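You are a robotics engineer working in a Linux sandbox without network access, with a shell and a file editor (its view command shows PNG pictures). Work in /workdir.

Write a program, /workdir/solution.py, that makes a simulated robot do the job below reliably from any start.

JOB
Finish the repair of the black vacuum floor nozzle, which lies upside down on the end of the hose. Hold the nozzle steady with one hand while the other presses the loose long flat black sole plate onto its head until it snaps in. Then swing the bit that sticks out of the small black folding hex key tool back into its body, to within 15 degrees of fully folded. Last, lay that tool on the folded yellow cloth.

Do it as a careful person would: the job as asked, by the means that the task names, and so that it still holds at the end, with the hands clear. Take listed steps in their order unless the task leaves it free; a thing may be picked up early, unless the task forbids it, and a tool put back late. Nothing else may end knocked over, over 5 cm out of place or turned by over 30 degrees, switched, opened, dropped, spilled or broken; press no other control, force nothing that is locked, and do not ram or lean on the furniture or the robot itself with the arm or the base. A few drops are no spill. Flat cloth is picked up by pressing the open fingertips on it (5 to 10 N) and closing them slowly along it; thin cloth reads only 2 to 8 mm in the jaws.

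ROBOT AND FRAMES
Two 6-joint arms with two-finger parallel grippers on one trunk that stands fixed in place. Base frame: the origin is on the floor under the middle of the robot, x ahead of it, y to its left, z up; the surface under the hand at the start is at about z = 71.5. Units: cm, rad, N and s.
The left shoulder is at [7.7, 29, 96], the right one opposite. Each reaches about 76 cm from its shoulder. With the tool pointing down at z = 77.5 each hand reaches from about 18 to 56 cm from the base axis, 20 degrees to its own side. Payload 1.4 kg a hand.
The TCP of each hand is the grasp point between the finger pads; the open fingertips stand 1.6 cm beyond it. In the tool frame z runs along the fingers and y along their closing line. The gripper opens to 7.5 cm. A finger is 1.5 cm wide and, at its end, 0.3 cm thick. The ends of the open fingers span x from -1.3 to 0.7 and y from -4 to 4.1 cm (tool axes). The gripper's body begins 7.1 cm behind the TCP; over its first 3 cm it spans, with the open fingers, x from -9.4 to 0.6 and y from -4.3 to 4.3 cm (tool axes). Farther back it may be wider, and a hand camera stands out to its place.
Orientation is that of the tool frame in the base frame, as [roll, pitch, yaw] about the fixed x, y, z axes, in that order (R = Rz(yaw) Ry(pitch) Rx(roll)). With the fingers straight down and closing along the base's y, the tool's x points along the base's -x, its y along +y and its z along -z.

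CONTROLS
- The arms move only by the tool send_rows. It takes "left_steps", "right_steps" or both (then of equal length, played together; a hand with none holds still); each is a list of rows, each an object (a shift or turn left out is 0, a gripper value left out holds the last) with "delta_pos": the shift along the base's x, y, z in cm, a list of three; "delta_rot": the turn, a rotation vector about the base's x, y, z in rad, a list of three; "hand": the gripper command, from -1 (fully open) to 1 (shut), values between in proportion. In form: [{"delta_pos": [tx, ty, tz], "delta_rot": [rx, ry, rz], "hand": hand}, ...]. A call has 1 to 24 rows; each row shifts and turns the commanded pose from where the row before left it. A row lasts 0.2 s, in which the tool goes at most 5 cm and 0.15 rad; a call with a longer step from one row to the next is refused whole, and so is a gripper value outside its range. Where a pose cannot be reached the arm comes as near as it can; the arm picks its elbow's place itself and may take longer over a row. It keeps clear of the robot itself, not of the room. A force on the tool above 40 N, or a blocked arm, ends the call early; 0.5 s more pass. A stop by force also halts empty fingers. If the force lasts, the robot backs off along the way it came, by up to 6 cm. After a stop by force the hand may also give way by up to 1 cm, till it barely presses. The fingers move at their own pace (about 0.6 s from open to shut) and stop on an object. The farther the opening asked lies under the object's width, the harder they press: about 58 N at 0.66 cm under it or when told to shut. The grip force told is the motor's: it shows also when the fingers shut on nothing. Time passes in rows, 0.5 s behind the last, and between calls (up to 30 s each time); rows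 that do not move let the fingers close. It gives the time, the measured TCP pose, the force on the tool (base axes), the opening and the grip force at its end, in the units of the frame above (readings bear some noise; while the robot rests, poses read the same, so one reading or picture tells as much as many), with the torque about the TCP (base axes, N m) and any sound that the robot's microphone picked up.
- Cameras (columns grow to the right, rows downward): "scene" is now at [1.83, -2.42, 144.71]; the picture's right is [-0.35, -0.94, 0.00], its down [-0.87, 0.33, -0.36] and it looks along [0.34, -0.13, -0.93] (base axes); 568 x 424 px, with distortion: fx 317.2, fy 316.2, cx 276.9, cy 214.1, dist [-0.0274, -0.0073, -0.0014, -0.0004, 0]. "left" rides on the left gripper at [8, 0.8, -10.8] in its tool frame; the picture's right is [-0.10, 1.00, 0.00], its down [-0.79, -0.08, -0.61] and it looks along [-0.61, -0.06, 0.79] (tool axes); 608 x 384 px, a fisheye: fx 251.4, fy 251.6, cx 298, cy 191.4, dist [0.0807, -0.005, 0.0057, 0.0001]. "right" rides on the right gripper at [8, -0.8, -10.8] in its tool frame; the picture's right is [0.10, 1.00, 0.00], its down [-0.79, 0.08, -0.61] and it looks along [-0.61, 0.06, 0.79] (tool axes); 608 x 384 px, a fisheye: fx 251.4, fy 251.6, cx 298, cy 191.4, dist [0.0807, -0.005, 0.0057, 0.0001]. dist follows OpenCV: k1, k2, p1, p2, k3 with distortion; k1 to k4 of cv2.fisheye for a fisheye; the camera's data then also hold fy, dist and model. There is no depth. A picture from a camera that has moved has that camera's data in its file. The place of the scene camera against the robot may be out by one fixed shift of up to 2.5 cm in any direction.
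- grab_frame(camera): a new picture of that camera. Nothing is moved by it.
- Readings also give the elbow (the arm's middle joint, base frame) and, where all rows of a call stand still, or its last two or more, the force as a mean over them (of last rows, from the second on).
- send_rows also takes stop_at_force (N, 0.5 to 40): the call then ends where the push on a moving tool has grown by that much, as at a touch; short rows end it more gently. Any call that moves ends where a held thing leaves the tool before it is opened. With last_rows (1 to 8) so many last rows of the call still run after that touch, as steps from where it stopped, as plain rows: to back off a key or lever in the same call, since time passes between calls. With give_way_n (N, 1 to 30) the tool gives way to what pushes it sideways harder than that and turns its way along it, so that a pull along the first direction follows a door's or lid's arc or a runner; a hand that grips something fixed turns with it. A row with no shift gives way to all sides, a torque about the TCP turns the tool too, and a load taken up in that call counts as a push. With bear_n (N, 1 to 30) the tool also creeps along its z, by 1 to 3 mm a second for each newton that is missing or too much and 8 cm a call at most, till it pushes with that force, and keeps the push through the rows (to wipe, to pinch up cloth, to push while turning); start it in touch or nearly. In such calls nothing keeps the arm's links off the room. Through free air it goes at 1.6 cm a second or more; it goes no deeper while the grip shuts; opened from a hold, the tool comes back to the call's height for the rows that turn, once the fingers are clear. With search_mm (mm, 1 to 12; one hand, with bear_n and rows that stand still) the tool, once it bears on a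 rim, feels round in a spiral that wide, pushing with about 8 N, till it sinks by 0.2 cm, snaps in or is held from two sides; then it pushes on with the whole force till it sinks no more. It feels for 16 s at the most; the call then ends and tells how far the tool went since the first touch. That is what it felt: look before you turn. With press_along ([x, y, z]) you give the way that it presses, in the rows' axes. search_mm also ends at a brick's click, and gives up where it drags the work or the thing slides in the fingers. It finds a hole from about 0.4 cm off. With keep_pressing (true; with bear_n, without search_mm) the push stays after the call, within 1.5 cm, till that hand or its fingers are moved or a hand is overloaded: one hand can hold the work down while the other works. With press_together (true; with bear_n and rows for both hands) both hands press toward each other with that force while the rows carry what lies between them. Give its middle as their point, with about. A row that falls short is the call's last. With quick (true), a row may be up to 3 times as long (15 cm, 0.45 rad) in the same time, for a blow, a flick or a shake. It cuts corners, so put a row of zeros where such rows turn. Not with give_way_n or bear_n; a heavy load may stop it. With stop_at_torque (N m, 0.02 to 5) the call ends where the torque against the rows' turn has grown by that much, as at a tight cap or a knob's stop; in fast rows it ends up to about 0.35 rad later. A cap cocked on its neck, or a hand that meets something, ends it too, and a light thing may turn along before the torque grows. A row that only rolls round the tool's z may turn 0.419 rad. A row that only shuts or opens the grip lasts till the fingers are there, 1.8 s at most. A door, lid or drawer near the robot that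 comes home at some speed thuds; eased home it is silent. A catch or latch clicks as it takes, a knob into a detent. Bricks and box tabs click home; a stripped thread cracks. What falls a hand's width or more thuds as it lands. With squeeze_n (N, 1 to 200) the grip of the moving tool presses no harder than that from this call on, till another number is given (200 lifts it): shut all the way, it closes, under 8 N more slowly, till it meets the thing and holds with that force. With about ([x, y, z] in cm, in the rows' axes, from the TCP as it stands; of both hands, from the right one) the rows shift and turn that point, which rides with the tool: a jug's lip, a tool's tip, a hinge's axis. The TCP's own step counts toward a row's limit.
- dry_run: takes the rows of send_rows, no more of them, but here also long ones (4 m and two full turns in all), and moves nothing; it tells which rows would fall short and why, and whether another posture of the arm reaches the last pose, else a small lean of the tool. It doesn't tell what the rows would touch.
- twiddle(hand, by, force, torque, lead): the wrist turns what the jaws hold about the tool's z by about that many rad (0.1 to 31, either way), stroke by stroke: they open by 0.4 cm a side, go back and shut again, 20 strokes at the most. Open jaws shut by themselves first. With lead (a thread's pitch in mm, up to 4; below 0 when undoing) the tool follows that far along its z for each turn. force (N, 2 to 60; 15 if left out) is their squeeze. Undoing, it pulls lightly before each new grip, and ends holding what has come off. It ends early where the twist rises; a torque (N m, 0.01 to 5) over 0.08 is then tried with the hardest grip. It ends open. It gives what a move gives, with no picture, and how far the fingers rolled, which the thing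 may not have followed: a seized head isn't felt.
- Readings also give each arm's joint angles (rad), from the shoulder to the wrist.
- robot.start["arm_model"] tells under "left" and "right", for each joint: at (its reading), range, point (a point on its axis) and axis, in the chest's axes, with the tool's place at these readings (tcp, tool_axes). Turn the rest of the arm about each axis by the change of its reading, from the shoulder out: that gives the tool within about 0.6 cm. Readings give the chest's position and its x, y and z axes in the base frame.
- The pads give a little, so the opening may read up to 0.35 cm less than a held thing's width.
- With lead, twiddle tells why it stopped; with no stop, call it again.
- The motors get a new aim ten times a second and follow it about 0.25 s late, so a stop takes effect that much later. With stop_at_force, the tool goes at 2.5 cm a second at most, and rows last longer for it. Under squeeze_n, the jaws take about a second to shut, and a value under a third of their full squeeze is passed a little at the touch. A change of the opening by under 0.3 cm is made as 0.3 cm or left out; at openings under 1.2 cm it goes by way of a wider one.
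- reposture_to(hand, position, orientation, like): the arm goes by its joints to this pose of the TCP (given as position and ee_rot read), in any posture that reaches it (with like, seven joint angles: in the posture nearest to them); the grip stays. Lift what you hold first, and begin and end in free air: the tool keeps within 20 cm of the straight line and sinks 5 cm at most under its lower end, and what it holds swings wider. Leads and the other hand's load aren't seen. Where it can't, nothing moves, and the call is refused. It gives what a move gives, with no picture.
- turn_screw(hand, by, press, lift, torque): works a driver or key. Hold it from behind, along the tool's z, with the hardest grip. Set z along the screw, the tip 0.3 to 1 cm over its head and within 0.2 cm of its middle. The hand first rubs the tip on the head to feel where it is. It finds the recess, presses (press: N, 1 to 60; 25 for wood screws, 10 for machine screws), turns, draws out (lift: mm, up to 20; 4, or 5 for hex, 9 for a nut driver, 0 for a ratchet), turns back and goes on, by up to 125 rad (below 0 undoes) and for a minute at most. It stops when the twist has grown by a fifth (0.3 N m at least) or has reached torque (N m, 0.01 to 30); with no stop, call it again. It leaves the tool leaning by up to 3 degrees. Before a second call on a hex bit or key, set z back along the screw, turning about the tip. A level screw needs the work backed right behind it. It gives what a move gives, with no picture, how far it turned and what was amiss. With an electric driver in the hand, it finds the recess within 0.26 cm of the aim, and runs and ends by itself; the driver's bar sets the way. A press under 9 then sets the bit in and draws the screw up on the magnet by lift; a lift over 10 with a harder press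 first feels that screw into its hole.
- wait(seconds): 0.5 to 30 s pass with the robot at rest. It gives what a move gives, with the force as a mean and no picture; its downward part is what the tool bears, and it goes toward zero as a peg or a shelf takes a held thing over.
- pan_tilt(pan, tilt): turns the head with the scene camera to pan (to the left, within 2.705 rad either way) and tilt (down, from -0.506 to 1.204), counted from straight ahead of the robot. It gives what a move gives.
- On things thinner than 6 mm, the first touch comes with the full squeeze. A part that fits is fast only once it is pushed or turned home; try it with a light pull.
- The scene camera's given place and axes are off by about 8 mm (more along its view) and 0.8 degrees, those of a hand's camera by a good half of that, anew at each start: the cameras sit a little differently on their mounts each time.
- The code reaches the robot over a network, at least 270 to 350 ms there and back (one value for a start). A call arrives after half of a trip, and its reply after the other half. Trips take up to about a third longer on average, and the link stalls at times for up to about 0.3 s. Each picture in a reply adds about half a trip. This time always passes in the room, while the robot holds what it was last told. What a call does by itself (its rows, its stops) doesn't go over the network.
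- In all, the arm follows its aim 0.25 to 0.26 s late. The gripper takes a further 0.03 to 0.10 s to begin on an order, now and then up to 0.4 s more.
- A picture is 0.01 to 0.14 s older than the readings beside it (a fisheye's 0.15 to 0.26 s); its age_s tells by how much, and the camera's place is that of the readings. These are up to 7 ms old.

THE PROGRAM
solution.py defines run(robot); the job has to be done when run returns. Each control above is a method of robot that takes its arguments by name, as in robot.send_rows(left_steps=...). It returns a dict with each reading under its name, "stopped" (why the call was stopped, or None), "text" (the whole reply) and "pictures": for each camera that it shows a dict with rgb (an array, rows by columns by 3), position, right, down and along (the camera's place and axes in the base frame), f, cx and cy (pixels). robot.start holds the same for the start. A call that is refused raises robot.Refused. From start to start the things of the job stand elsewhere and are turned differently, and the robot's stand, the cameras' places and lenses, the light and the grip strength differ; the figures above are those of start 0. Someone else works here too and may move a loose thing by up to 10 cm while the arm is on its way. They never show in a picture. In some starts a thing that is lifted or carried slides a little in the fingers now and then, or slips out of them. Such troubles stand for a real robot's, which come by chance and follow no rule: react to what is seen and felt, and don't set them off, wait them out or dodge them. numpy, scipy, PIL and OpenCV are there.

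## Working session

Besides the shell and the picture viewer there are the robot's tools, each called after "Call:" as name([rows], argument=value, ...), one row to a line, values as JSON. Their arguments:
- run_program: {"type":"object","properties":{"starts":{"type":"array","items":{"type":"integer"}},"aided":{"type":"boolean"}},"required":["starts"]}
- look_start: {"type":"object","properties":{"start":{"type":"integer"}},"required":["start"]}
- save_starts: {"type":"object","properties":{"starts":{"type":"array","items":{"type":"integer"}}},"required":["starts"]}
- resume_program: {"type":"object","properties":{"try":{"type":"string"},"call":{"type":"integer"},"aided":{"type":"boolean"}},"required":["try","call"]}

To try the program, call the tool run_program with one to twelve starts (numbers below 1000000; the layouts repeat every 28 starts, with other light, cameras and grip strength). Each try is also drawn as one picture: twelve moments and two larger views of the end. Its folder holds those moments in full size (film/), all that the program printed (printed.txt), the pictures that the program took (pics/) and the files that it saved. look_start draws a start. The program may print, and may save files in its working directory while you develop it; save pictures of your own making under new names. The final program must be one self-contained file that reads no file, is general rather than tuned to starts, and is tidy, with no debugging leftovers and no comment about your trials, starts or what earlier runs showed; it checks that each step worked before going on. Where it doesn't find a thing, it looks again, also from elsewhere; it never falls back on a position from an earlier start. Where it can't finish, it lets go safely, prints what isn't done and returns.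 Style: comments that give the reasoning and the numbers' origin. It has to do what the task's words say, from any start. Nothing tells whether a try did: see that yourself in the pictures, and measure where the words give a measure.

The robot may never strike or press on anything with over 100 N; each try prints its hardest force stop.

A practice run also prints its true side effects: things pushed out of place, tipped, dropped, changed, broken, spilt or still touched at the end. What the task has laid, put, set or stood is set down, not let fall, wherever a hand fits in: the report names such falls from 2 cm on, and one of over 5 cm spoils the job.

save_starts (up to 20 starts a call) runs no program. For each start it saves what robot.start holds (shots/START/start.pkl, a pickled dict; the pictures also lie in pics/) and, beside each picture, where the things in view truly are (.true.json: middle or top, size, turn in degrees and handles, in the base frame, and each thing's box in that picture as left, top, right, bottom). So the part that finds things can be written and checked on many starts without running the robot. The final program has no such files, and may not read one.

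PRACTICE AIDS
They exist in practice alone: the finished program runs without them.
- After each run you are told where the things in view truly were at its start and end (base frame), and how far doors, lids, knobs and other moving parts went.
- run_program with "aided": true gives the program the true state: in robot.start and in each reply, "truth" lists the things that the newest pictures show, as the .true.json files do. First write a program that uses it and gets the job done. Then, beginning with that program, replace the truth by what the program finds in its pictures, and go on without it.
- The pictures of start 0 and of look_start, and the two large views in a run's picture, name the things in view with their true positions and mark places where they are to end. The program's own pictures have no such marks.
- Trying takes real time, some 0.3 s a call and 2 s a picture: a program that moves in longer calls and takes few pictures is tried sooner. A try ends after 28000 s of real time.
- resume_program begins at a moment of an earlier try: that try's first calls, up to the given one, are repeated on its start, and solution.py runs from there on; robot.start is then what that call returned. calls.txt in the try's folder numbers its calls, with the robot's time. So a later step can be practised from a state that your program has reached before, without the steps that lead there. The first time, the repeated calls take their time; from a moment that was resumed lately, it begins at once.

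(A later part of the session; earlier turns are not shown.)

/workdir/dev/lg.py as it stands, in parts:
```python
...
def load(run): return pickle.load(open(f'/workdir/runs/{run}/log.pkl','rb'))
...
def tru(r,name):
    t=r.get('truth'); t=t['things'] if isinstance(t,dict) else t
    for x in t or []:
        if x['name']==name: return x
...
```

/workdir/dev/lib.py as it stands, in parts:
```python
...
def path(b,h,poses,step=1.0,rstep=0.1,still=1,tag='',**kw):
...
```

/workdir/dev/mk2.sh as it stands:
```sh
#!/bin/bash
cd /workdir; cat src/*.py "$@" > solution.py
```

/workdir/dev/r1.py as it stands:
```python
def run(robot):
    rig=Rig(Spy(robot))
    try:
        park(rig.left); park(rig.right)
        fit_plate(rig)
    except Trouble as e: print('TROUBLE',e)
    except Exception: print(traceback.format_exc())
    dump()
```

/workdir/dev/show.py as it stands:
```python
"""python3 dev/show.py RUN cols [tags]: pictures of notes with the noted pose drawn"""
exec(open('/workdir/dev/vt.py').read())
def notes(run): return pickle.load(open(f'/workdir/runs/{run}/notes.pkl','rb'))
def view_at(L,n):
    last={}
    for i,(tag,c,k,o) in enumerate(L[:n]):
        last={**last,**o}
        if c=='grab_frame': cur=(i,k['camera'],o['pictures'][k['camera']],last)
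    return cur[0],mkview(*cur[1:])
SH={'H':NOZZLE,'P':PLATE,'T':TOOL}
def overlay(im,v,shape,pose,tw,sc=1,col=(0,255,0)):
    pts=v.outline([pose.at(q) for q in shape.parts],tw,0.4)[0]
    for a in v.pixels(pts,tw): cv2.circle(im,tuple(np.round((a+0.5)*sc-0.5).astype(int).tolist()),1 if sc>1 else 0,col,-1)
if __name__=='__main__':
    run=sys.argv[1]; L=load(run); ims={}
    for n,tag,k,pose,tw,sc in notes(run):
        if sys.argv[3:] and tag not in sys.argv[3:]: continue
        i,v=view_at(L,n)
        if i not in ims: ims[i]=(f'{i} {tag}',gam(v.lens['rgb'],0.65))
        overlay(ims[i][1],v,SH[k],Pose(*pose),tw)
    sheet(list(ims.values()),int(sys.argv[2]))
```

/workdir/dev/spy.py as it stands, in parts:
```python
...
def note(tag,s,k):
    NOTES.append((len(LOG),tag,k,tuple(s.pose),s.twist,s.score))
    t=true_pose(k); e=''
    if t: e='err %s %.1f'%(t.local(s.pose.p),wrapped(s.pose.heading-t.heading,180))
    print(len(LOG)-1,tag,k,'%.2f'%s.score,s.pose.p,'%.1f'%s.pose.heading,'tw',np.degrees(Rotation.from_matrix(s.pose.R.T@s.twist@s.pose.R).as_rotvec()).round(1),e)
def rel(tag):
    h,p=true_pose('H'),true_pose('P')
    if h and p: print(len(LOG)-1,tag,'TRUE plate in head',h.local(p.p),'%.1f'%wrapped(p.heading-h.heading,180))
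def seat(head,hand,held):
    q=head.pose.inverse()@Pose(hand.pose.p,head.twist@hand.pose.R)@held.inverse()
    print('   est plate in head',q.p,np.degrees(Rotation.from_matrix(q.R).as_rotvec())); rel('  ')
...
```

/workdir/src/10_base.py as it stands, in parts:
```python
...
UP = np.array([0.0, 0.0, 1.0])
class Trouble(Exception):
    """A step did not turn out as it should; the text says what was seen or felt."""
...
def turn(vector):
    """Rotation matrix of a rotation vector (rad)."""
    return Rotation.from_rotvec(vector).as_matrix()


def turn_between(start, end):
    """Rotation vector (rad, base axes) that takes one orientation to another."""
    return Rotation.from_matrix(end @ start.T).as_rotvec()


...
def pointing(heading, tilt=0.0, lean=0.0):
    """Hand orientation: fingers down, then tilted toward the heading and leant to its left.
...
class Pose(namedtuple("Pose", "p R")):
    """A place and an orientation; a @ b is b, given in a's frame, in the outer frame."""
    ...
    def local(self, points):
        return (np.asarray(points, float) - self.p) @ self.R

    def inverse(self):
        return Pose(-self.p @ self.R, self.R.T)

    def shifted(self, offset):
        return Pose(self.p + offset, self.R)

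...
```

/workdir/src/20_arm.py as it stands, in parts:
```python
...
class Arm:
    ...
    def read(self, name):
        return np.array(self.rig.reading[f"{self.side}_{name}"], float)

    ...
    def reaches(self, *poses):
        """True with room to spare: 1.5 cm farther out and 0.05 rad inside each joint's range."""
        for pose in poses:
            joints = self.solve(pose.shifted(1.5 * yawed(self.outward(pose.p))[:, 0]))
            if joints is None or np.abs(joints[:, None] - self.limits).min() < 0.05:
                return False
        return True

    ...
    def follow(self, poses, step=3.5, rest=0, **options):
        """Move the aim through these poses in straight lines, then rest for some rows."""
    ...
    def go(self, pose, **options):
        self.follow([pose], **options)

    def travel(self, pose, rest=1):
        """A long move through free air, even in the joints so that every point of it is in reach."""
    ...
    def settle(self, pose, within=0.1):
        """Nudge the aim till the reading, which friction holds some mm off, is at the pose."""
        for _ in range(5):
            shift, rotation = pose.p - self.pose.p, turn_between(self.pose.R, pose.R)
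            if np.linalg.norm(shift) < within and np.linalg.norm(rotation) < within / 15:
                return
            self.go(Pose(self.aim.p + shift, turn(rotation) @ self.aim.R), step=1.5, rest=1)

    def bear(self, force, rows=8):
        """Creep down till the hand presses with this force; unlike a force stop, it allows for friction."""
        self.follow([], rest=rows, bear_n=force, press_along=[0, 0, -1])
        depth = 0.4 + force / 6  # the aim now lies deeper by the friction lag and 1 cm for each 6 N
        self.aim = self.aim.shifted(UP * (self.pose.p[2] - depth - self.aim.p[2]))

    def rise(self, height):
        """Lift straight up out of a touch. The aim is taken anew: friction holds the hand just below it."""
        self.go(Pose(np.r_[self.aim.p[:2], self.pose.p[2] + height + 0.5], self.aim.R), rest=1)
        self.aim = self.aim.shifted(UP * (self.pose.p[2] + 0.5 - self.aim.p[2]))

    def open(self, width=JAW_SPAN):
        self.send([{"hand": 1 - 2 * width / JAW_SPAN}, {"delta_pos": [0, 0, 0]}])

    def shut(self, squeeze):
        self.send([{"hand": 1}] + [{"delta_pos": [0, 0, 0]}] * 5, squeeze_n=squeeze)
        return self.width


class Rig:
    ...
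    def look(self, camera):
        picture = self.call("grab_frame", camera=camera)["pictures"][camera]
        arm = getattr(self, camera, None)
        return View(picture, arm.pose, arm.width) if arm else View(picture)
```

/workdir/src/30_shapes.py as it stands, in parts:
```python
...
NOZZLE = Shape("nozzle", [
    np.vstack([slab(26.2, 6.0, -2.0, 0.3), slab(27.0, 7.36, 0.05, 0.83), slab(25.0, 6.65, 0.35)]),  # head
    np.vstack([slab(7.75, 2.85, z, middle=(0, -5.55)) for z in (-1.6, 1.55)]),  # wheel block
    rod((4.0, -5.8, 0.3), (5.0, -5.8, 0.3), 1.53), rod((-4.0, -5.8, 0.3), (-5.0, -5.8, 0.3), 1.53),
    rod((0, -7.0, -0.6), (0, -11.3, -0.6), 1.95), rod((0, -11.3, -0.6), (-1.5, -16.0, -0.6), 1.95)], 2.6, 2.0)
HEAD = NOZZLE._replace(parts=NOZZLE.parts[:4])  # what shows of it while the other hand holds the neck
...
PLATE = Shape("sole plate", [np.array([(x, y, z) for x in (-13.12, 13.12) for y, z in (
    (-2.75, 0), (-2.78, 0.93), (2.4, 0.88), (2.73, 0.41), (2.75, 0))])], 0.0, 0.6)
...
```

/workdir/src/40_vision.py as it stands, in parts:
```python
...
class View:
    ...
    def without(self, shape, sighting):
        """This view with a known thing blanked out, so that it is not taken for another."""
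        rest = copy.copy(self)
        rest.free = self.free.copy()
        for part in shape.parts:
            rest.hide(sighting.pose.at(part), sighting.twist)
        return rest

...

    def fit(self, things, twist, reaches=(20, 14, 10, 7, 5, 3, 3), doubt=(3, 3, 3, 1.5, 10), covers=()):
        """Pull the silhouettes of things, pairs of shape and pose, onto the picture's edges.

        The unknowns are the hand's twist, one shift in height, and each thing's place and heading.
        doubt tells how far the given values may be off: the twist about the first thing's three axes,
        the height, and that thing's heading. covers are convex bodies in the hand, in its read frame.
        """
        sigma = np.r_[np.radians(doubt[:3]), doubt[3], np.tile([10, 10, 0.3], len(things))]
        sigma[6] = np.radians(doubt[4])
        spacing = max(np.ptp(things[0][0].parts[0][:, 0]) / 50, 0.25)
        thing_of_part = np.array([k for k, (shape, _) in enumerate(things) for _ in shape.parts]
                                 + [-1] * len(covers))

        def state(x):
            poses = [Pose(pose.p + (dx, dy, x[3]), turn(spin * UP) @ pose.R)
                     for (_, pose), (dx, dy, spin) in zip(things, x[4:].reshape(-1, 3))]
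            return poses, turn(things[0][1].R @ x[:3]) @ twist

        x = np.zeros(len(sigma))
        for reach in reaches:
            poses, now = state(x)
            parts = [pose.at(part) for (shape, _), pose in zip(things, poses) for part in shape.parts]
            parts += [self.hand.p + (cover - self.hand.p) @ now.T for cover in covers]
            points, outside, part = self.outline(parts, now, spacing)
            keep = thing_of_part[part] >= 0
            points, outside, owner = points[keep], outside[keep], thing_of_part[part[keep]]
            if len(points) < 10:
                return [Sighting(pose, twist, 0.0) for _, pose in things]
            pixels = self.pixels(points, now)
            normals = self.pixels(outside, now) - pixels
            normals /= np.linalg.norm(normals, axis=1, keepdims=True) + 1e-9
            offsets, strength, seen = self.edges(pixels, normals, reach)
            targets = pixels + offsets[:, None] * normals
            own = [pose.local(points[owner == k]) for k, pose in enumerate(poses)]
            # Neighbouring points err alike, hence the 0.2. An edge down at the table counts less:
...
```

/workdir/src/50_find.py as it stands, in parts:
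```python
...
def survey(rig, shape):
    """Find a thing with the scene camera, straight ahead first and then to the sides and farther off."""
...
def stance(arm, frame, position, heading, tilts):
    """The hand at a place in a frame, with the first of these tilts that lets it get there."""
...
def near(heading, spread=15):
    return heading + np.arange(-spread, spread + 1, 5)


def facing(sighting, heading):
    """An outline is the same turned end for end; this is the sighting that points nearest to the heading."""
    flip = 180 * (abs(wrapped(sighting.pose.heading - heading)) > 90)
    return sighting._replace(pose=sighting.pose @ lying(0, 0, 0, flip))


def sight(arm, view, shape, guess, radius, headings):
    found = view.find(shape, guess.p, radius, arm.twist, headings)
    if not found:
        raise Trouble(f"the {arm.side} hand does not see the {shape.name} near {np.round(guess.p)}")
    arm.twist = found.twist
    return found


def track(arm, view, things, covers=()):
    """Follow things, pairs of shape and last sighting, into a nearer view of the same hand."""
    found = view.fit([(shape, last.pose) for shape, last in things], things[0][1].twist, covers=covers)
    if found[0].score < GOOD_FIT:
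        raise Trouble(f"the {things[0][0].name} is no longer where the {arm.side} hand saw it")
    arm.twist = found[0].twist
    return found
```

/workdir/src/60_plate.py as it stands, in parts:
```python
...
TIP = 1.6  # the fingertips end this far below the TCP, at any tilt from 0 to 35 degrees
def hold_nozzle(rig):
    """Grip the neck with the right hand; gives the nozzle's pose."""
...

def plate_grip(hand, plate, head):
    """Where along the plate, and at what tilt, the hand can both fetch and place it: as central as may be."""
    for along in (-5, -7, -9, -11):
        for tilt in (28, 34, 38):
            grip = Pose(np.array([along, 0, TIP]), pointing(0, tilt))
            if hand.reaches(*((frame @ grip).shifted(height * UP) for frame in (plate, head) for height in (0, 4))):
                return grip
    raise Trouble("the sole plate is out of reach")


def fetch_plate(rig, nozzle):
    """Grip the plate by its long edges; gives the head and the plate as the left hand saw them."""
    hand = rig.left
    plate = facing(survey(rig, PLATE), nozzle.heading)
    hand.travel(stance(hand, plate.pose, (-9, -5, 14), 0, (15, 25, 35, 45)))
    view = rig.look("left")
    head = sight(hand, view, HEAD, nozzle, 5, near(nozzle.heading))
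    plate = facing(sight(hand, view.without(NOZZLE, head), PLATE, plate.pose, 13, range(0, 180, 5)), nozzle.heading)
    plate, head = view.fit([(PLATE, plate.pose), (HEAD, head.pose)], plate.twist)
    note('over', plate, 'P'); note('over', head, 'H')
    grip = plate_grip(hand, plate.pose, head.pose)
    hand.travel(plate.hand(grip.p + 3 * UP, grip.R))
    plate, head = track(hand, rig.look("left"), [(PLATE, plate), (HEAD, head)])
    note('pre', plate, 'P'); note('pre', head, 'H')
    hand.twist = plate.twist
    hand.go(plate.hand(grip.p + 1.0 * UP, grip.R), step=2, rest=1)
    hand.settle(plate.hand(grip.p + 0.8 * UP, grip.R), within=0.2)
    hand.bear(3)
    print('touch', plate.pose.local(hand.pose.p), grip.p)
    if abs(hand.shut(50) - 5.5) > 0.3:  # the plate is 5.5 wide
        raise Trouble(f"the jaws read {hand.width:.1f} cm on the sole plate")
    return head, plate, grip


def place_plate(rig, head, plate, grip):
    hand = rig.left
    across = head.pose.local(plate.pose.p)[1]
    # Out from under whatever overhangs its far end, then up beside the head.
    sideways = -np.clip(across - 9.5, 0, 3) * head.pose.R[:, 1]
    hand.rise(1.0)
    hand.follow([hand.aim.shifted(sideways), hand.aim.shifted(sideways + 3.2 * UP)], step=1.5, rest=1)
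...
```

View /workdir/view/a.png

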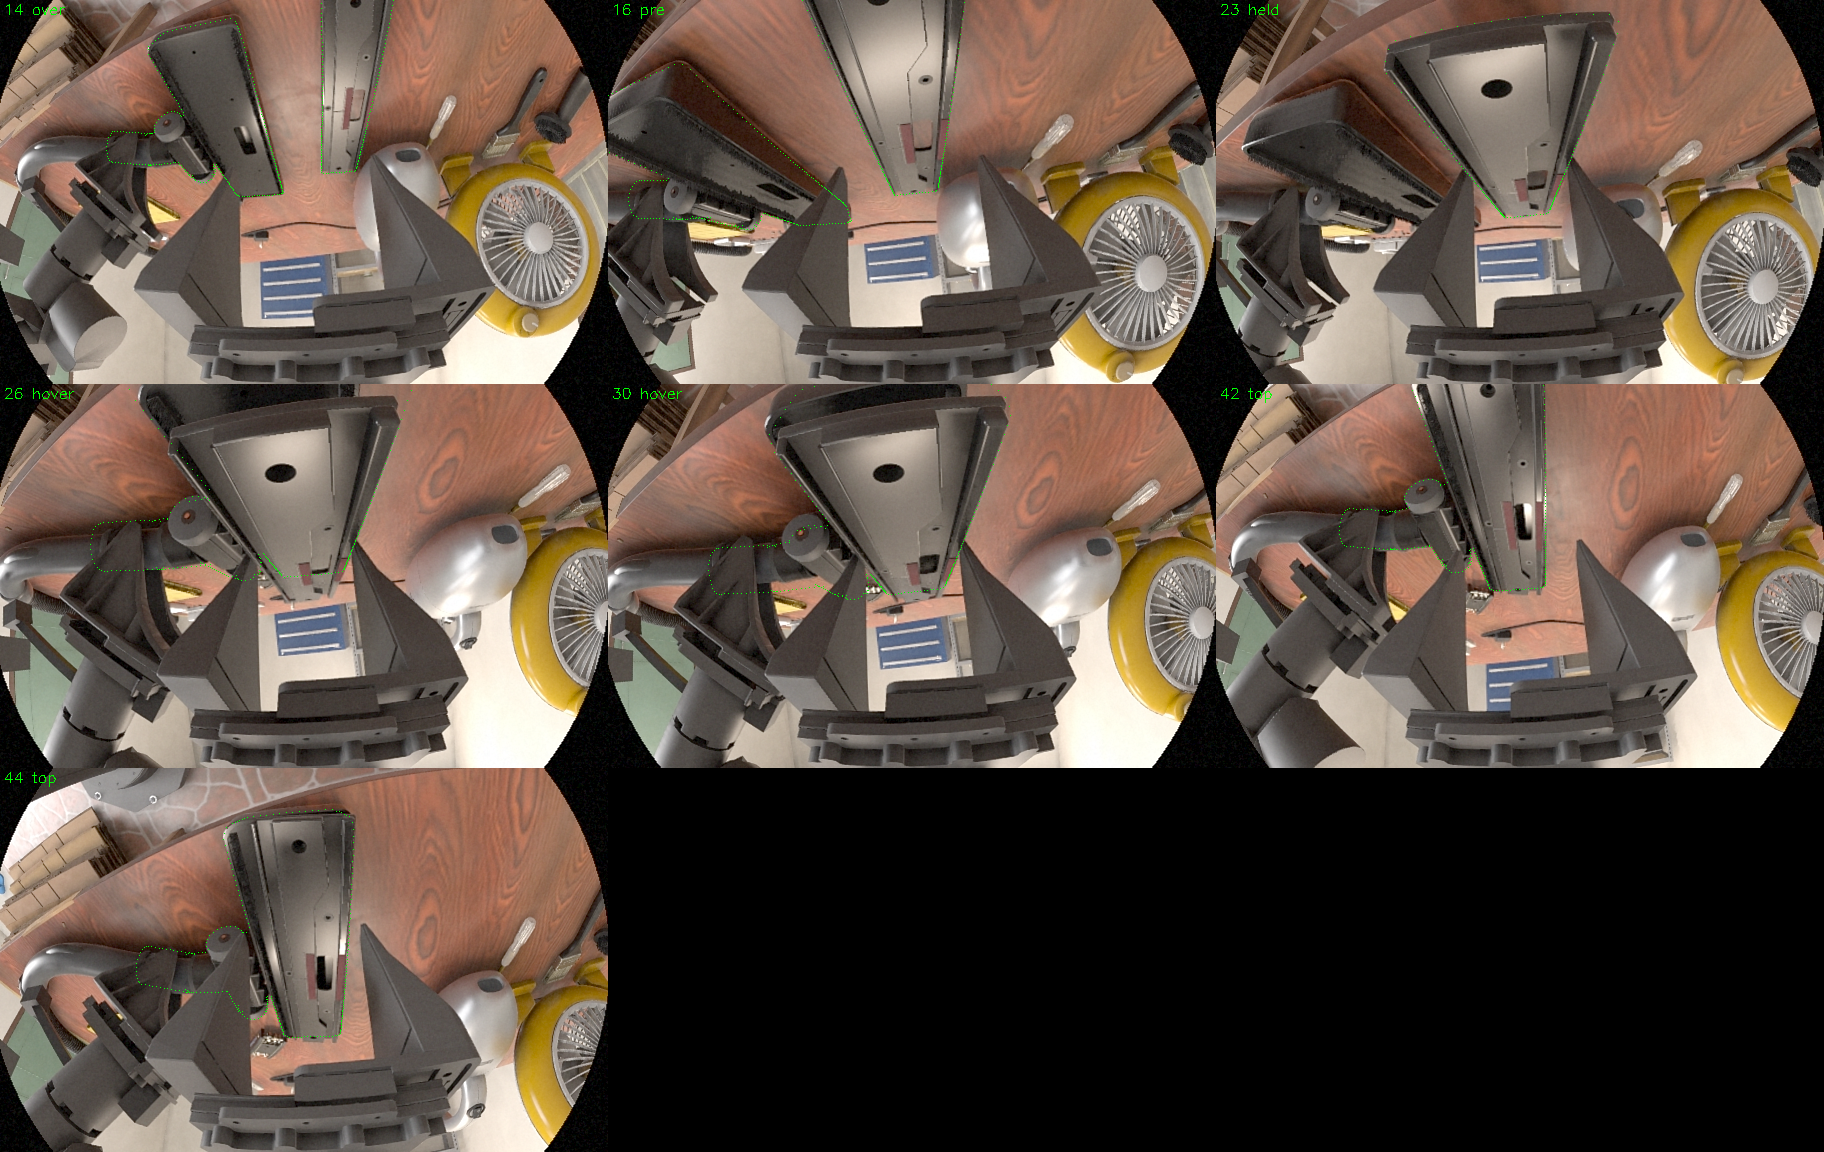

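```bash
cd /workdir; python3 - <<'E'
p='/workdir/src/40_vision.py'; s=open(p).read()
s=s.replace('''        thing_of_part = np.array([k for k, (shape, _) in enumerate(things) for _ in shape.parts]
                                 + [-1] * len(covers))
''','''        thing_of_part = np.array([k for k, (shape, _) in enumerate(things) for _ in shape.parts])
        table = things[0][1].p[2] - things[0][0].height  # they all lie on one table
''')
s=s.replace('''            poses = [Pose(pose.p + (dx, dy, x[3]), turn(spin * UP) @ pose.R)
                     for (_, pose), (dx, dy, spin) in zip(things, x[4:].reshape(-1, 3))]
''','''            poses = [Pose(np.r_[pose.p[:2] + (dx, dy), table + shape.height + x[3]], turn(spin * UP) @ pose.R)
                     for (shape, pose), (dx, dy, spin) in zip(things, x[4:].reshape(-1, 3))]
''')
s=s.replace('''            parts += [self.hand.p + (cover - self.hand.p) @ now.T for cover in covers]
''','')
s=s.replace('''            keep = thing_of_part[part] >= 0
            points, outside, owner = points[keep], outside[keep], thing_of_part[part[keep]]
''','''            owner = thing_of_part[part]
''')
s=s.replace(", covers=()):",  "):").replace(" covers are convex bodies in the hand, in its read frame.","")
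open(p,'w').write(s)
p='/workdir/src/50_find.py'; s=open(p).read()
s=s.replace("def track(arm, view, things, covers=()):","def track(arm, view, things):").replace(", covers=covers","")
open(p,'w').write(s)
p='/workdir/src/60_plate.py'; s=open(p).read()
a=s.index("def plate_grip")
s=s[:a]+'''def plate_grip(hand, plate, head):
    """Where along the plate, and at what tilt, the hand can both fetch and place it: as central as may be."""
    for along in (-6, -8, -10):
        for tilt in (22, 28, 34, 38):
            grip = Pose(np.array([along, 0, TIP]), pointing(0, tilt))
            if hand.reaches(*((frame @ grip).shifted(height * UP) for frame in (plate, head) for height in (0, 4))):
                return grip
    raise Trouble("the sole plate is out of reach")


def fetch_plate(rig, nozzle):
    """Grip the plate by its long edges; gives the head and the plate as the left hand saw them."""
    hand = rig.left
    plate = facing(survey(rig, PLATE), nozzle.heading)
    hand.travel(stance(hand, plate.pose, (-12, -5, 14), 0, (15, 25, 35, 45)))
    view = rig.look("left")
    head = sight(hand, view, HEAD, nozzle, 5, near(nozzle.heading))
    plate = facing(sight(hand, view.without(NOZZLE, head), PLATE, plate.pose, 13, range(0, 180, 5)), nozzle.heading)
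    plate, head = track(hand, view, [(PLATE, plate), (HEAD, head)])
    note('over', plate, 'P'); note('over', head, 'H')
    grip = plate_grip(hand, plate.pose, head.pose)
    print('grip', grip.p, np.degrees(turn_between(pointing(0), grip.R)))
    # The plate will hide the head, so the head is measured now, from the posture that will place it.
    for back in (-2.5, -3.5):
        hand.travel(head.hand(grip.p + (back, 0, 2.5 if back > -3 else 1.5), grip.R), rest=2)
        head, plate = track(hand, rig.look("left"), [(HEAD, head), (PLATE, plate)])
        note('bare', head, 'H'); note('bare', plate, 'P')
    hand.go(hand.aim.shifted(1.5 * UP))
    hand.follow([plate.hand(grip.p + (-2.5, 0, 5.5), grip.R), plate.hand(grip.p + (-2.5, 0, 3), grip.R)], rest=2)
    plate, = track(hand, rig.look("left"), [(PLATE, plate)])
    note('pre', plate, 'P')
    hand.go(plate.hand(grip.p + 1.0 * UP, grip.R), step=2, rest=1)
    hand.settle(plate.hand(grip.p + 0.8 * UP, grip.R), within=0.2)
    hand.bear(3)
    print('touch', plate.pose.local(hand.pose.p), grip.p)
    if abs(hand.shut(50) - 5.5) > 0.3:  # the plate is 5.5 wide
        raise Trouble(f"the jaws read {hand.width:.1f} cm on the sole plate")
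    return head, plate, grip


def place_plate(rig, head, plate, grip):
    hand = rig.left
    across = head.pose.local(plate.pose.p)[1]
    # Out from under whatever overhangs its far end, then up beside the head.
    sideways = -np.clip(across - 9.5, 0, 3) * head.pose.R[:, 1]
    hand.rise(1.0)
    hand.follow([hand.aim.shifted(sideways), hand.aim.shifted(sideways + 3.2 * UP)], step=1.5, rest=2)
    guess = Pose(hand.pose.p, hand.twist @ hand.pose.R) @ grip.inverse()
    plate, = track(hand, rig.look("left"), [(PLATE, plate._replace(pose=guess))])
    held = plate.pose.inverse() @ Pose(hand.pose.p, plate.twist @ hand.pose.R)
    print('held', round(plate.score, 2), held.p, np.degrees(turn_between(grip.R, held.R)))
    note('held', plate, 'P')
    hand.go(head.hand(held.p + 1.8 * UP, held.R), step=2, rest=1)
    for height, within in ((1.4, 0.2), (0.7, 0.07)):
        hand.settle(head.hand(held.p + height * UP, held.R), within=within)
        rig.look("left")
        seat(head, hand, held)
    hand.open(6.3)
    hand.rise(3)
    return head


def fit_plate(rig):
    nozzle = hold_nozzle(rig)
    head = place_plate(rig, *fetch_plate(rig, nozzle))
    hand = rig.left
    for position, tilts in (((-8, 0, 4), (0, 8, 16, 24, 32)), ((-7, 0, 6), (0, 8, 16, 24, 32))):
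        hand.travel(stance(hand, head.pose, position, 0, tilts), rest=2)
        view = rig.look("left")
        head = view.fit([(HEAD, head.pose)], head.twist)[0]
        note('top', head, 'H'); rel('top')

'''
open(p,'w').write(s)
E
dev/mk2.sh dev/spy.py dev/r1.py
```

```text
(no output)
```

Call:
run_program(starts=[2,8,21], aided=true)

```text
start 2: the program ran to its end; ended at 76 s after 47 calls; force stops 0; side effects: floor nozzle is still touched; picture: runs/025_start2/film.png
truly, at the start (base frame, cm): vacuum floor nozzle middle [48.8, -1.5, 73.5], turned 105.0 degrees; nozzle head middle [57.2, 2.9, 72.8], turned to 0.0 degrees (shut -14.0, open 14.0); folding hex key tool middle [61.7, -16.6, 72.6], turned -175.0 degrees; folded cleaning cloth middle [43.1, -27.6, 72.5], turned -135.0 degrees; vacuum hose handle middle [34.3, -13.0, 73.4], turned 105.0 degrees; steel parts dish middle [47.7, -44.2, 72.3], turned -131.0 degrees; far nozzle wheel middle [54.9, -4.0, 74.4], turned to 0.0 degrees (shut 0.0, open 360.0); near nozzle wheel middle [49.9, 3.4, 74.4], turned to 0.0 degrees (shut 0.0, open 360.0)
truly, at the end (base frame, cm): vacuum floor nozzle middle [48.7, -1.5, 73.5], turned 107.0 degrees; nozzle head middle [57.0, 3.1, 72.8], turned to -0.0 degrees (shut -14.0, open 14.0); fold-out cross-head bit middle [61.9, -21.8, 72.5], turned to 178.0 degrees (shut 0.0, open 180.0); folding hex key tool middle [61.7, -16.6, 72.6], turned -175.0 degrees; folded cleaning cloth middle [43.1, -27.6, 72.5], turned -135.0 degrees; near nozzle wheel middle [49.7, 3.4, 74.4], turned to -61.6 degrees (shut 0.0, open 360.0); far nozzle wheel middle [54.9, -3.9, 74.4], turned to -0.0 degrees (shut 0.0, open 360.0); nozzle sole plate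 middle [57.1, 3.2, 74.6], turned -134.0 degrees; plastic chip middle [33.0, -4.8, 71.6], turned -165.0 degrees; vacuum hose handle middle [34.4, -13.2, 73.4], turned 105.0 degrees; six millimetre hex key middle [60.9, -14.5, 72.7], turned to 0.0 degrees (shut 0.0, open 180.0); five millimetre hex key middle [61.8, -14.5, 72.7], turned to 0.0 degrees (shut 0.0, open 180.0); hand vacuum dust cup middle [78.6, 7.3, 76.8], turned -140.0 degrees; clear-handled screwdriver middle [79.9, 13.6, 72.0], turned -144.0 degrees; grit crumb middle [61.3, -30.5, 71.7], turned 153.0 degrees; grit crumb middle [59.4, -31.9, 71.8], turned 16.0 degrees
truly, parts that move: nozzle head turns from -14 (shut) to 14 (open) degrees: 0 at the start, -0.1 to 10.1 on the way, -0 at the end; far nozzle wheel turns from 0 (shut) to 360 (open) degrees: 0 at the start, 0 to 0 on the way, -0 at the end; near nozzle wheel turns from 0 (shut) to 360 (open) degrees: 0 at the start, -61.6 to 7.9 on the way, -61.6 at the end; hand vacuum switch turns from -11 (shut) to 11 (open) degrees: -11 at the start, -11 to -11 on the way, -11 at the end; fold-out cross-head bit turns from 0 (shut) to 180 (open) degrees: 178 at the start, 178 to 178 on the way, 178 at the end; six millimetre hex key turns from 0 (shut) to 180 (open) degrees: 0 at the start, 0 to 0 on the way, 0 at the end; five millimetre hex key turns from 0 (shut) to 180 (open) degrees: 0 at the start, 0 to 0 on the way, 0 at the end; four millimetre hex key turns from 0 (shut) to 180 (open) degrees: 0 at the start, 0 to 0 on the way, 0 at the end
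7 neck H 0.62 [56.66  4.39 73.64] -49.6 tw [0.  3.4 1.4] err [-1.53  0.38 -0.46] 6.4
14 over P 0.90 [66.79 11.91 71.89] -54.2 tw [ 1.  -1.6 -0.1] err [-0.26  0.52  0.39] 1.8
14 over H 0.80 [57.55  3.3  74.49] -54.3 tw [ 1.  -1.6 -0.1] err [-0.06  0.46  0.39] 1.7
grip [-6.   0.   1.6] [  0. -34.   0.]
16 bare H 0.76 [57.33  3.35 74.36] -54.2 tw [ 0.9 -1.7 -0.1] err [-0.22  0.31  0.26] 1.8
16 bare P 0.82 [66.36 12.08 71.76] -53.7 tw [ 0.9 -1.7 -0.1] err [-0.64  0.26  0.26] 2.3
18 bare H 0.77 [57.45  3.67 74.33] -53.9 tw [ 1.1 -1.7 -0.2] err [-0.42  0.59  0.23] 2.1
18 bare P 0.95 [66.55 12.38 71.73] -53.9 tw [ 1.1 -1.7 -0.2] err [-0.79  0.59  0.23] 2.1
21 pre P 0.81 [66.81 11.93 71.48] -54.0 tw [ 1.  -1.2 -0.2] err [-0.27  0.56 -0.02] 2.0
touch [-6.06 -0.12  1.54] [-6.   0.   1.6]
held 0.82 [-6.   -0.38  1.38] [-0.61 -0.66  1.41]
28 held P 0.82 [63.95 10.43 74.26] -55.3 tw [ 0.5 -1.8 -0. ] err [-0.33  0.28  0.36] 1.7
   est plate in head [0.01 0.11 1.23] [0.02 0.15 0.02]
35    TRUE plate in head [0.26 0.19 1.2 ] -1.6
   est plate in head [-0.11  0.02  0.49] [0.02 0.27 0.03]
41    TRUE plate in head [0.17 0.24 0.5 ] -1.6
45 top H 0.81 [57.06  3.56 74.82] -52.9 tw [ 0.2 -1.6 -0.2] err [-0.34  0.32  0.72] 1.5
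45 top TRUE plate in head [-0.02  0.14  0.  ] -0.6
47 top H 0.76 [57.08  3.46 74.74] -52.6 tw [-0.7 -1.8 -0.2] err [-0.24  0.27  0.64] 1.8
47 top TRUE plate in head [-0.02  0.14  0.  ] -0.6

start 8: the program ran to its end; ended at 36 s after 18 calls; force stops 0; side effects: floor nozzle is still touched; picture: runs/025_start8/film.png
truly, at the start (base frame, cm): vacuum floor nozzle middle [35.5, -1.5, 73.5], turned 150.0 degrees; nozzle head middle [38.4, 7.6, 72.8], turned to 0.0 degrees (shut -14.0, open 14.0); folding hex key tool middle [51.6, -6.8, 72.6], turned 0.0 degrees; folded cleaning cloth middle [50.0, -24.0, 72.5], turned -90.0 degrees; near nozzle wheel middle [32.9, 2.7, 74.4], turned to 0.0 degrees (shut 0.0, open 360.0); vacuum hose handle middle [33.4, -19.9, 73.4], turned 150.0 degrees; far nozzle wheel middle [41.7, 1.0, 74.4], turned to 0.0 degrees (shut 0.0, open 360.0); nozzle sole plate middle [39.0, 20.1, 72.0], turned -90.0 degrees; six millimetre hex key middle [52.2, -8.9, 72.7], turned to 0.0 degrees (shut 0.0, open 180.0); hand vacuum dust cup middle [50.4, 25.8, 76.8], turned -95.0 degrees; hand vacuum switch middle [58.9, 25.0, 86.4], turned to -11.0 degrees (shut -11.0, open 11.0); clear-handled screwdriver middle [46.8, 31.1, 72.0], turned -99.0 degrees; fan speed knob middle [53.0, 39.4, 97.5], turned to 0.0 degrees (shut 0.0, open 100.0); silver hand vacuum middle [66.7, 24.3, 79.7], turned -95.0 degrees; fan front grille middle [54.5, 45.2, 87.0], turned -91.0 degrees; black-handled paint brush middle [46.0, 43.7, 72.1], turned -89.0 degrees
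truly, at the end (base frame, cm): vacuum floor nozzle middle [35.5, -1.5, 73.5], turned 150.0 degrees; nozzle head middle [38.3, 7.6, 72.8], turned to -0.1 degrees (shut -14.0, open 14.0); fold-out cross-head bit middle [51.8, -1.5, 72.5], turned to 178.0 degrees (shut 0.0, open 180.0); folding hex key tool middle [51.6, -6.8, 72.6], turned 0.0 degrees; folded cleaning cloth middle [50.0, -24.0, 72.5], turned -90.0 degrees; near nozzle wheel middle [32.9, 2.7, 74.4], turned to 0.0 degrees (shut 0.0, open 360.0); far nozzle wheel middle [41.6, 1.0, 74.4], turned to 0.0 degrees (shut 0.0, open 360.0); plastic chip middle [26.7, -15.1, 71.6], turned -120.0 degrees; nozzle sole plate middle [39.0, 20.1, 72.0], turned -90.0 degrees; vacuum hose handle middle [33.4, -19.9, 73.4], turned 150.0 degrees; five millimetre hex key middle [51.3, -8.9, 72.7], turned to 0.0 degrees (shut 0.0, open 180.0); six millimetre hex key middle [52.2, -8.9, 72.7], turned to 0.0 degrees (shut 0.0, open 180.0); hand vacuum dust cup middle [50.4, 25.8, 76.8], turned -95.0 degrees; clear-handled screwdriver middle [46.8, 31.1, 72.0], turned -99.0 degrees; grit crumb middle [64.9, -13.2, 71.7], turned -162.0 degrees; grit crumb middle [64.6, -15.6, 71.8], turned 61.0 degrees
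truly, parts that move: nozzle head turns from -14 (shut) to 14 (open) degrees: 0 at the start, -0.1 to 0 on the way, -0.1 at the end; near nozzle wheel turns from 0 (shut) to 360 (open) degrees: 0 at the start, 0 to 0 on the way, 0 at the end; far nozzle wheel turns from 0 (shut) to 360 (open) degrees: 0 at the start, 0 to 0 on the way, 0 at the end; six millimetre hex key turns from 0 (shut) to 180 (open) degrees: 0 at the start, 0 to 0 on the way, 0 at the end; hand vacuum switch turns from -11 (shut) to 11 (open) degrees: -11 at the start, -11 to -11 on the way, -11 at the end; fan speed knob turns from 0 (shut) to 100 (open) degrees: 0 at the start, 0 to 0 on the way, 0 at the end; fan rotor turns from 0 (shut) to 360 (open) degrees: -0 at the start, -0 to -0 on the way, -0 at the end; fold-out cross-head bit turns from 0 (shut) to 180 (open) degrees: 178 at the start, 178 to 178 on the way, 178 at the end
8 neck H 0.55 [37.74  8.89 74.15] -4.6 tw [-0.5  1.6 -0. ] err [-0.89  1.14  0.05] 6.3
15 over P 0.86 [38.84 19.33 71.95] -7.9 tw [3.1 0.6 0.6] err [-0.01 -0.79  0.45] 3.1
15 over H 0.80 [38.76  6.69 74.55] -8.3 tw [3.1 0.6 0.6] err [ 0.62 -0.8   0.45] 2.7
grip [-6.   0.   1.6] [  0. -22.   0.]
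17 bare H 0.84 [37.89  6.43 74.8 ] -8.3 tw [3.1 0.  0.6] err [-0.18 -1.23  0.7 ] 2.7
17 bare P 0.70 [38.21 18.85 72.2 ] -8.0 tw [3.1 0.  0.6] err [-0.54 -1.38  0.7 ] 3.0
TROUBLE left hand out of reach, approached as far as the arm can: row 1 (row 1: the arm would meet the robot's body; short by 1.9 cm and 0.017 rad)

start 21: the program ran to its end; ended at 72 s after 44 calls; force stops 0; side effects: floor nozzle is still touched; picture: runs/025_start21/film.png
truly, at the start (base frame, cm): vacuum floor nozzle middle [45.2, -5.0, 73.5], turned 105.0 degrees; nozzle head middle [53.7, -0.6, 72.8], turned to 0.0 degrees (shut -14.0, open 14.0); fold-out cross-head bit middle [57.7, -25.9, 72.5], turned to 178.0 degrees (shut 0.0, open 180.0); folding hex key tool middle [52.7, -24.1, 72.6], turned -108.0 degrees; folded cleaning cloth middle [39.6, -31.1, 72.5], turned -135.0 degrees; near nozzle wheel middle [46.4, -0.2, 74.4], turned to 0.0 degrees (shut 0.0, open 360.0); vacuum hose handle middle [30.8, -16.5, 73.4], turned 105.0 degrees; far nozzle wheel middle [51.4, -7.5, 74.4], turned to 0.0 degrees (shut 0.0, open 360.0); plastic chip middle [15.2, -29.7, 71.6], turned -165.0 degrees; nozzle sole plate middle [63.0, 7.8, 72.0], turned -135.0 degrees; six millimetre hex key middle [50.5, -24.1, 72.7], turned to 0.0 degrees (shut 0.0, open 180.0); five millimetre hex key middle [50.8, -23.2, 72.7], turned to 0.0 degrees (shut 0.0, open 180.0); steel parts dish middle [44.2, -47.7, 72.3], turned -131.0 degrees; hand vacuum dust cup middle [75.1, 3.8, 76.8], turned -140.0 degrees
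truly, at the end (base frame, cm): vacuum floor nozzle middle [45.2, -4.8, 73.5], turned 105.0 degrees; nozzle head middle [53.6, -0.4, 72.8], turned to -0.0 degrees (shut -14.0, open 14.0); fold-out cross-head bit middle [57.7, -25.9, 72.5], turned to 178.0 degrees (shut 0.0, open 180.0); folding hex key tool middle [52.7, -24.1, 72.6], turned -108.0 degrees; folded cleaning cloth middle [39.6, -31.1, 72.5], turned -135.0 degrees; near nozzle wheel middle [46.3, 0.1, 74.4], turned to 0.0 degrees (shut 0.0, open 360.0); far nozzle wheel middle [51.3, -7.3, 74.4], turned to 0.0 degrees (shut 0.0, open 360.0); nozzle sole plate middle [53.5, -0.5, 74.8], turned -135.0 degrees; plastic chip middle [29.4, -8.3, 71.6], turned -165.0 degrees; vacuum hose handle middle [30.8, -16.4, 73.4], turned 105.0 degrees; four millimetre hex key middle [51.0, -22.6, 72.7], turned to 0.0 degrees (shut 0.0, open 180.0); five millimetre hex key middle [50.8, -23.2, 72.7], turned to 0.0 degrees (shut 0.0, open 180.0); six millimetre hex key middle [50.5, -24.1, 72.7], turned to 0.0 degrees (shut 0.0, open 180.0); hand vacuum dust cup middle [75.1, 3.8, 76.8], turned -140.0 degrees; clear-handled screwdriver middle [76.3, 10.1, 72.0], turned -144.0 degrees; grit crumb middle [57.8, -34.0, 71.7], turned 153.0 degrees
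truly, parts that move: nozzle head turns from -14 (shut) to 14 (open) degrees: 0 at the start, 0 to 0 on the way, -0 at the end; fold-out cross-head bit turns from 0 (shut) to 180 (open) degrees: 178 at the start, 178 to 178 on the way, 178 at the end; near nozzle wheel turns from 0 (shut) to 360 (open) degrees: 0 at the start, 0 to 0 on the way, 0 at the end; far nozzle wheel turns from 0 (shut) to 360 (open) degrees: 0 at the start, 0 to 0 on the way, 0 at the end; six millimetre hex key turns from 0 (shut) to 180 (open) degrees: 0 at the start, 0 to 0 on the way, 0 at the end; five millimetre hex key turns from 0 (shut) to 180 (open) degrees: 0 at the start, 0 to 0 on the way, 0 at the end; hand vacuum switch turns from -11 (shut) to 11 (open) degrees: -11 at the start, -11 to -11 on the way, -11 at the end; four millimetre hex key turns from 0 (shut) to 180 (open) degrees: 0 at the start, 0 to 0 on the way, 0 at the end
7 neck H 0.65 [53.93 -0.59 73.65] -58.3 tw [-0.9 -2.  -0.2] err [ 0.12  0.2  -0.45] -2.3
14 over P 0.85 [62.44  6.6  71.94] -59.2 tw [-3.1  3.5 -0. ] err [ 0.68 -1.13  0.44] -3.2
14 over H 0.79 [52.44 -1.01 74.54] -59.4 tw [-3.1  3.5 -0. ] err [-0.15 -1.3   0.44] -3.4
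grip [-6.   0.   1.6] [  0. -28.   0.]
16 bare H 0.87 [52.44 -1.56 75.14] -59.1 tw [-4.   3.8 -0. ] err [ 0.4  -1.66  1.04] -3.1
16 bare P 0.88 [62.15  6.01 72.54] -59.7 tw [-4.   3.7 -0. ] err [ 1.01 -1.7   1.04] -3.7
18 bare H 0.83 [52.39 -1.55 75.16] -59.2 tw [-4.   3.8 -0. ] err [ 0.36 -1.7   1.06] -3.2
18 bare P 0.88 [62.16  6.04 72.56] -59.5 tw [-4.   3.7 -0. ] err [ 0.99 -1.69  1.06] -3.5
21 pre P 0.83 [62.44  7.35 72.36] -59.0 tw [-4.4  3.7 -0.1] err [ 0.06 -0.72  0.86] -3.0
touch [-5.97 -0.16  1.68] [-6.   0.   1.6]
held 0.7 [-5.77  0.41  1.82] [ 0.22  0.05 -0.19]
28 held P 0.70 [58.6   5.93 74.9 ] -58.8 tw [-4.2  3.8 -0.2] err [ 0.23 -1.01  1.  ] -3.8
   est plate in head [-0.    0.04  1.42] [ 0.17 -0.1  -0.07]
32    TRUE plate in head [-0.11 -0.17  1.5 ] -0.0
   est plate in head [0.07 0.03 0.63] [-0.06  0.04  0.08]
38    TRUE plate in head [-0.03 -0.22  0.8 ] -0.0
42 top H 0.85 [52.44 -1.91 74.68] -59.1 tw [-4.   3.4 -0. ] err [ 0.6  -1.8   0.58] -3.1
42 top TRUE plate in head [ 0.03 -0.14  0.2 ] -0.0
44 top H 0.88 [52.59 -2.07 74.68] -59.0 tw [-4.1  3.4 -0.1] err [ 0.82 -1.77  0.58] -3.0
44 top TRUE plate in head [ 0.03 -0.14  0.2 ] -0.0
```

```bash
cd /workdir; python3 - <<'E'
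import sys; sys.path.insert(0,'dev')
from lg import *
L=load('025_start2')
for i,(tag,n,k,o) in enumerate(L):
    w=tru(o,'near nozzle wheel') if 'truth' in o else None; h=tru(o,'nozzle head') if 'truth' in o else None
    if 12<i<46: print(i,tag,n,o.get('left_position'),o.get('left_force'),w and w['now'],h and (h['now'],h['centre']))
E
python3 dev/show.py 025_start2 3 bare top pre held
```

```text
13 travel send_rows [55.71, 17.57, 85.37] [-6.6, 2.2, -0.1] 0.0 (-0.0, [57.2, 3.0, 72.8])
14 fetch_plate grab_frame None None 0.0 (-0.0, [57.2, 3.0, 72.8])
15 travel send_rows [52.51, 10.73, 77.95] [5.2, -0.5, -1.2] 0.0 (-0.0, [57.2, 3.0, 72.8])
16 fetch_plate grab_frame None None 0.0 (-0.0, [57.2, 3.0, 72.8])
17 travel send_rows [51.53, 11.25, 76.8] [4.2, -1.8, -1.8] 0.0 (-0.0, [57.2, 3.0, 72.8])
18 fetch_plate grab_frame None None 0.0 (-0.0, [57.2, 3.0, 72.8])
19 fetch_plate send_rows [51.58, 11.25, 78.19] [-3.8, 0.7, -1.0] 0.0 (-0.0, [57.2, 3.1, 72.8])
20 fetch_plate send_rows [61.41, 19.34, 76.92] [-3.5, 0.0, 1.2] 0.0 (-0.0, [57.2, 3.1, 72.8])
21 fetch_plate grab_frame None None 0.0 (-0.0, [57.2, 3.1, 72.8])
22 fetch_plate send_rows [63.45, 17.04, 74.7] [-8.8, 2.8, 1.7] 0.0 (-0.0, [57.2, 3.1, 72.8])
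23 settle send_rows [63.2, 16.73, 73.81] [-8.4, 0.9, 2.0] 0.0 (-0.0, [57.2, 3.1, 72.8])
24 bear send_rows [63.15, 16.76, 73.02] [-8.9, 2.1, 4.3] 0.0 (-0.0, [57.2, 3.1, 72.8])
25 shut send_rows [63.44, 16.67, 73.02] [-1.2, 1.6, 4.1] 0.0 (-0.0, [57.2, 3.1, 72.8])
26 rise send_rows [63.35, 16.66, 73.18] [9.8, -0.8, -2.2] 0.0 (-0.0, [57.2, 3.1, 72.8])
27 place_plate send_rows [60.26, 15.14, 75.78] [6.6, -0.4, -2.1] 0.0 (-0.0, [57.2, 3.1, 72.8])
28 place_plate grab_frame None None 0.0 (-0.0, [57.2, 3.1, 72.8])
29 place_plate send_rows [56.76, 12.67, 77.89] [10.8, 6.0, -0.4] -0.0 (10.1, [57.1, 3.2, 73.6])
30 settle send_rows [50.62, 4.32, 77.36] [-4.2, 2.3, 1.2] 7.9 (0.1, [57.0, 3.1, 72.8])
31 settle send_rows [53.1, 7.87, 76.91] [-4.9, 2.3, 0.0] -61.6 (0.1, [57.0, 3.1, 72.8])
32 settle send_rows [53.6, 8.23, 76.92] [0.9, -0.8, 0.2] -61.6 (0.1, [57.0, 3.1, 72.8])
33 settle send_rows [53.59, 8.23, 76.91] [0.7, -0.9, 0.3] -61.6 (0.0, [57.0, 3.1, 72.8])
34 settle send_rows [53.7, 8.35, 76.96] [3.4, -1.0, -1.0] -61.6 (-0.0, [57.0, 3.1, 72.8])
35 place_plate grab_frame None None -61.6 (-0.0, [57.0, 3.1, 72.8])
36 settle send_rows [53.56, 8.45, 76.47] [2.4, -1.4, -0.4] -61.6 (-0.0, [57.0, 3.1, 72.8])
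37 settle send_rows [53.48, 8.44, 76.46] [-3.6, 0.8, 0.0] -61.6 (-0.0, [57.0, 3.1, 72.8])
38 settle send_rows [53.78, 8.29, 76.76] [-5.5, 1.7, 0.3] -61.6 (-0.0, [57.0, 3.1, 72.8])
39 settle send_rows [53.75, 8.27, 76.74] [-1.7, 0.8, 0.8] -61.6 (-0.0, [57.0, 3.1, 72.8])
40 settle send_rows [53.56, 8.39, 76.23] [-3.7, 0.7, 2.1] -61.6 (-0.1, [57.0, 3.1, 72.8])
41 place_plate grab_frame None None -61.6 (-0.1, [57.0, 3.1, 72.8])
42 open send_rows [53.56, 8.37, 76.24] [-1.7, 1.0, 0.5] -61.6 (-0.0, [57.0, 3.1, 72.8])
43 rise send_rows [53.19, 8.44, 78.81] [-2.9, -0.2, -2.7] -61.6 (-0.0, [57.0, 3.1, 72.8])
44 travel send_rows [52.8, 10.21, 79.36] [-7.1, 4.3, -0.2] -61.6 (-0.0, [57.0, 3.1, 72.8])
45 fit_plate grab_frame None None -61.6 (-0.0, [57.0, 3.1, 72.8])
```

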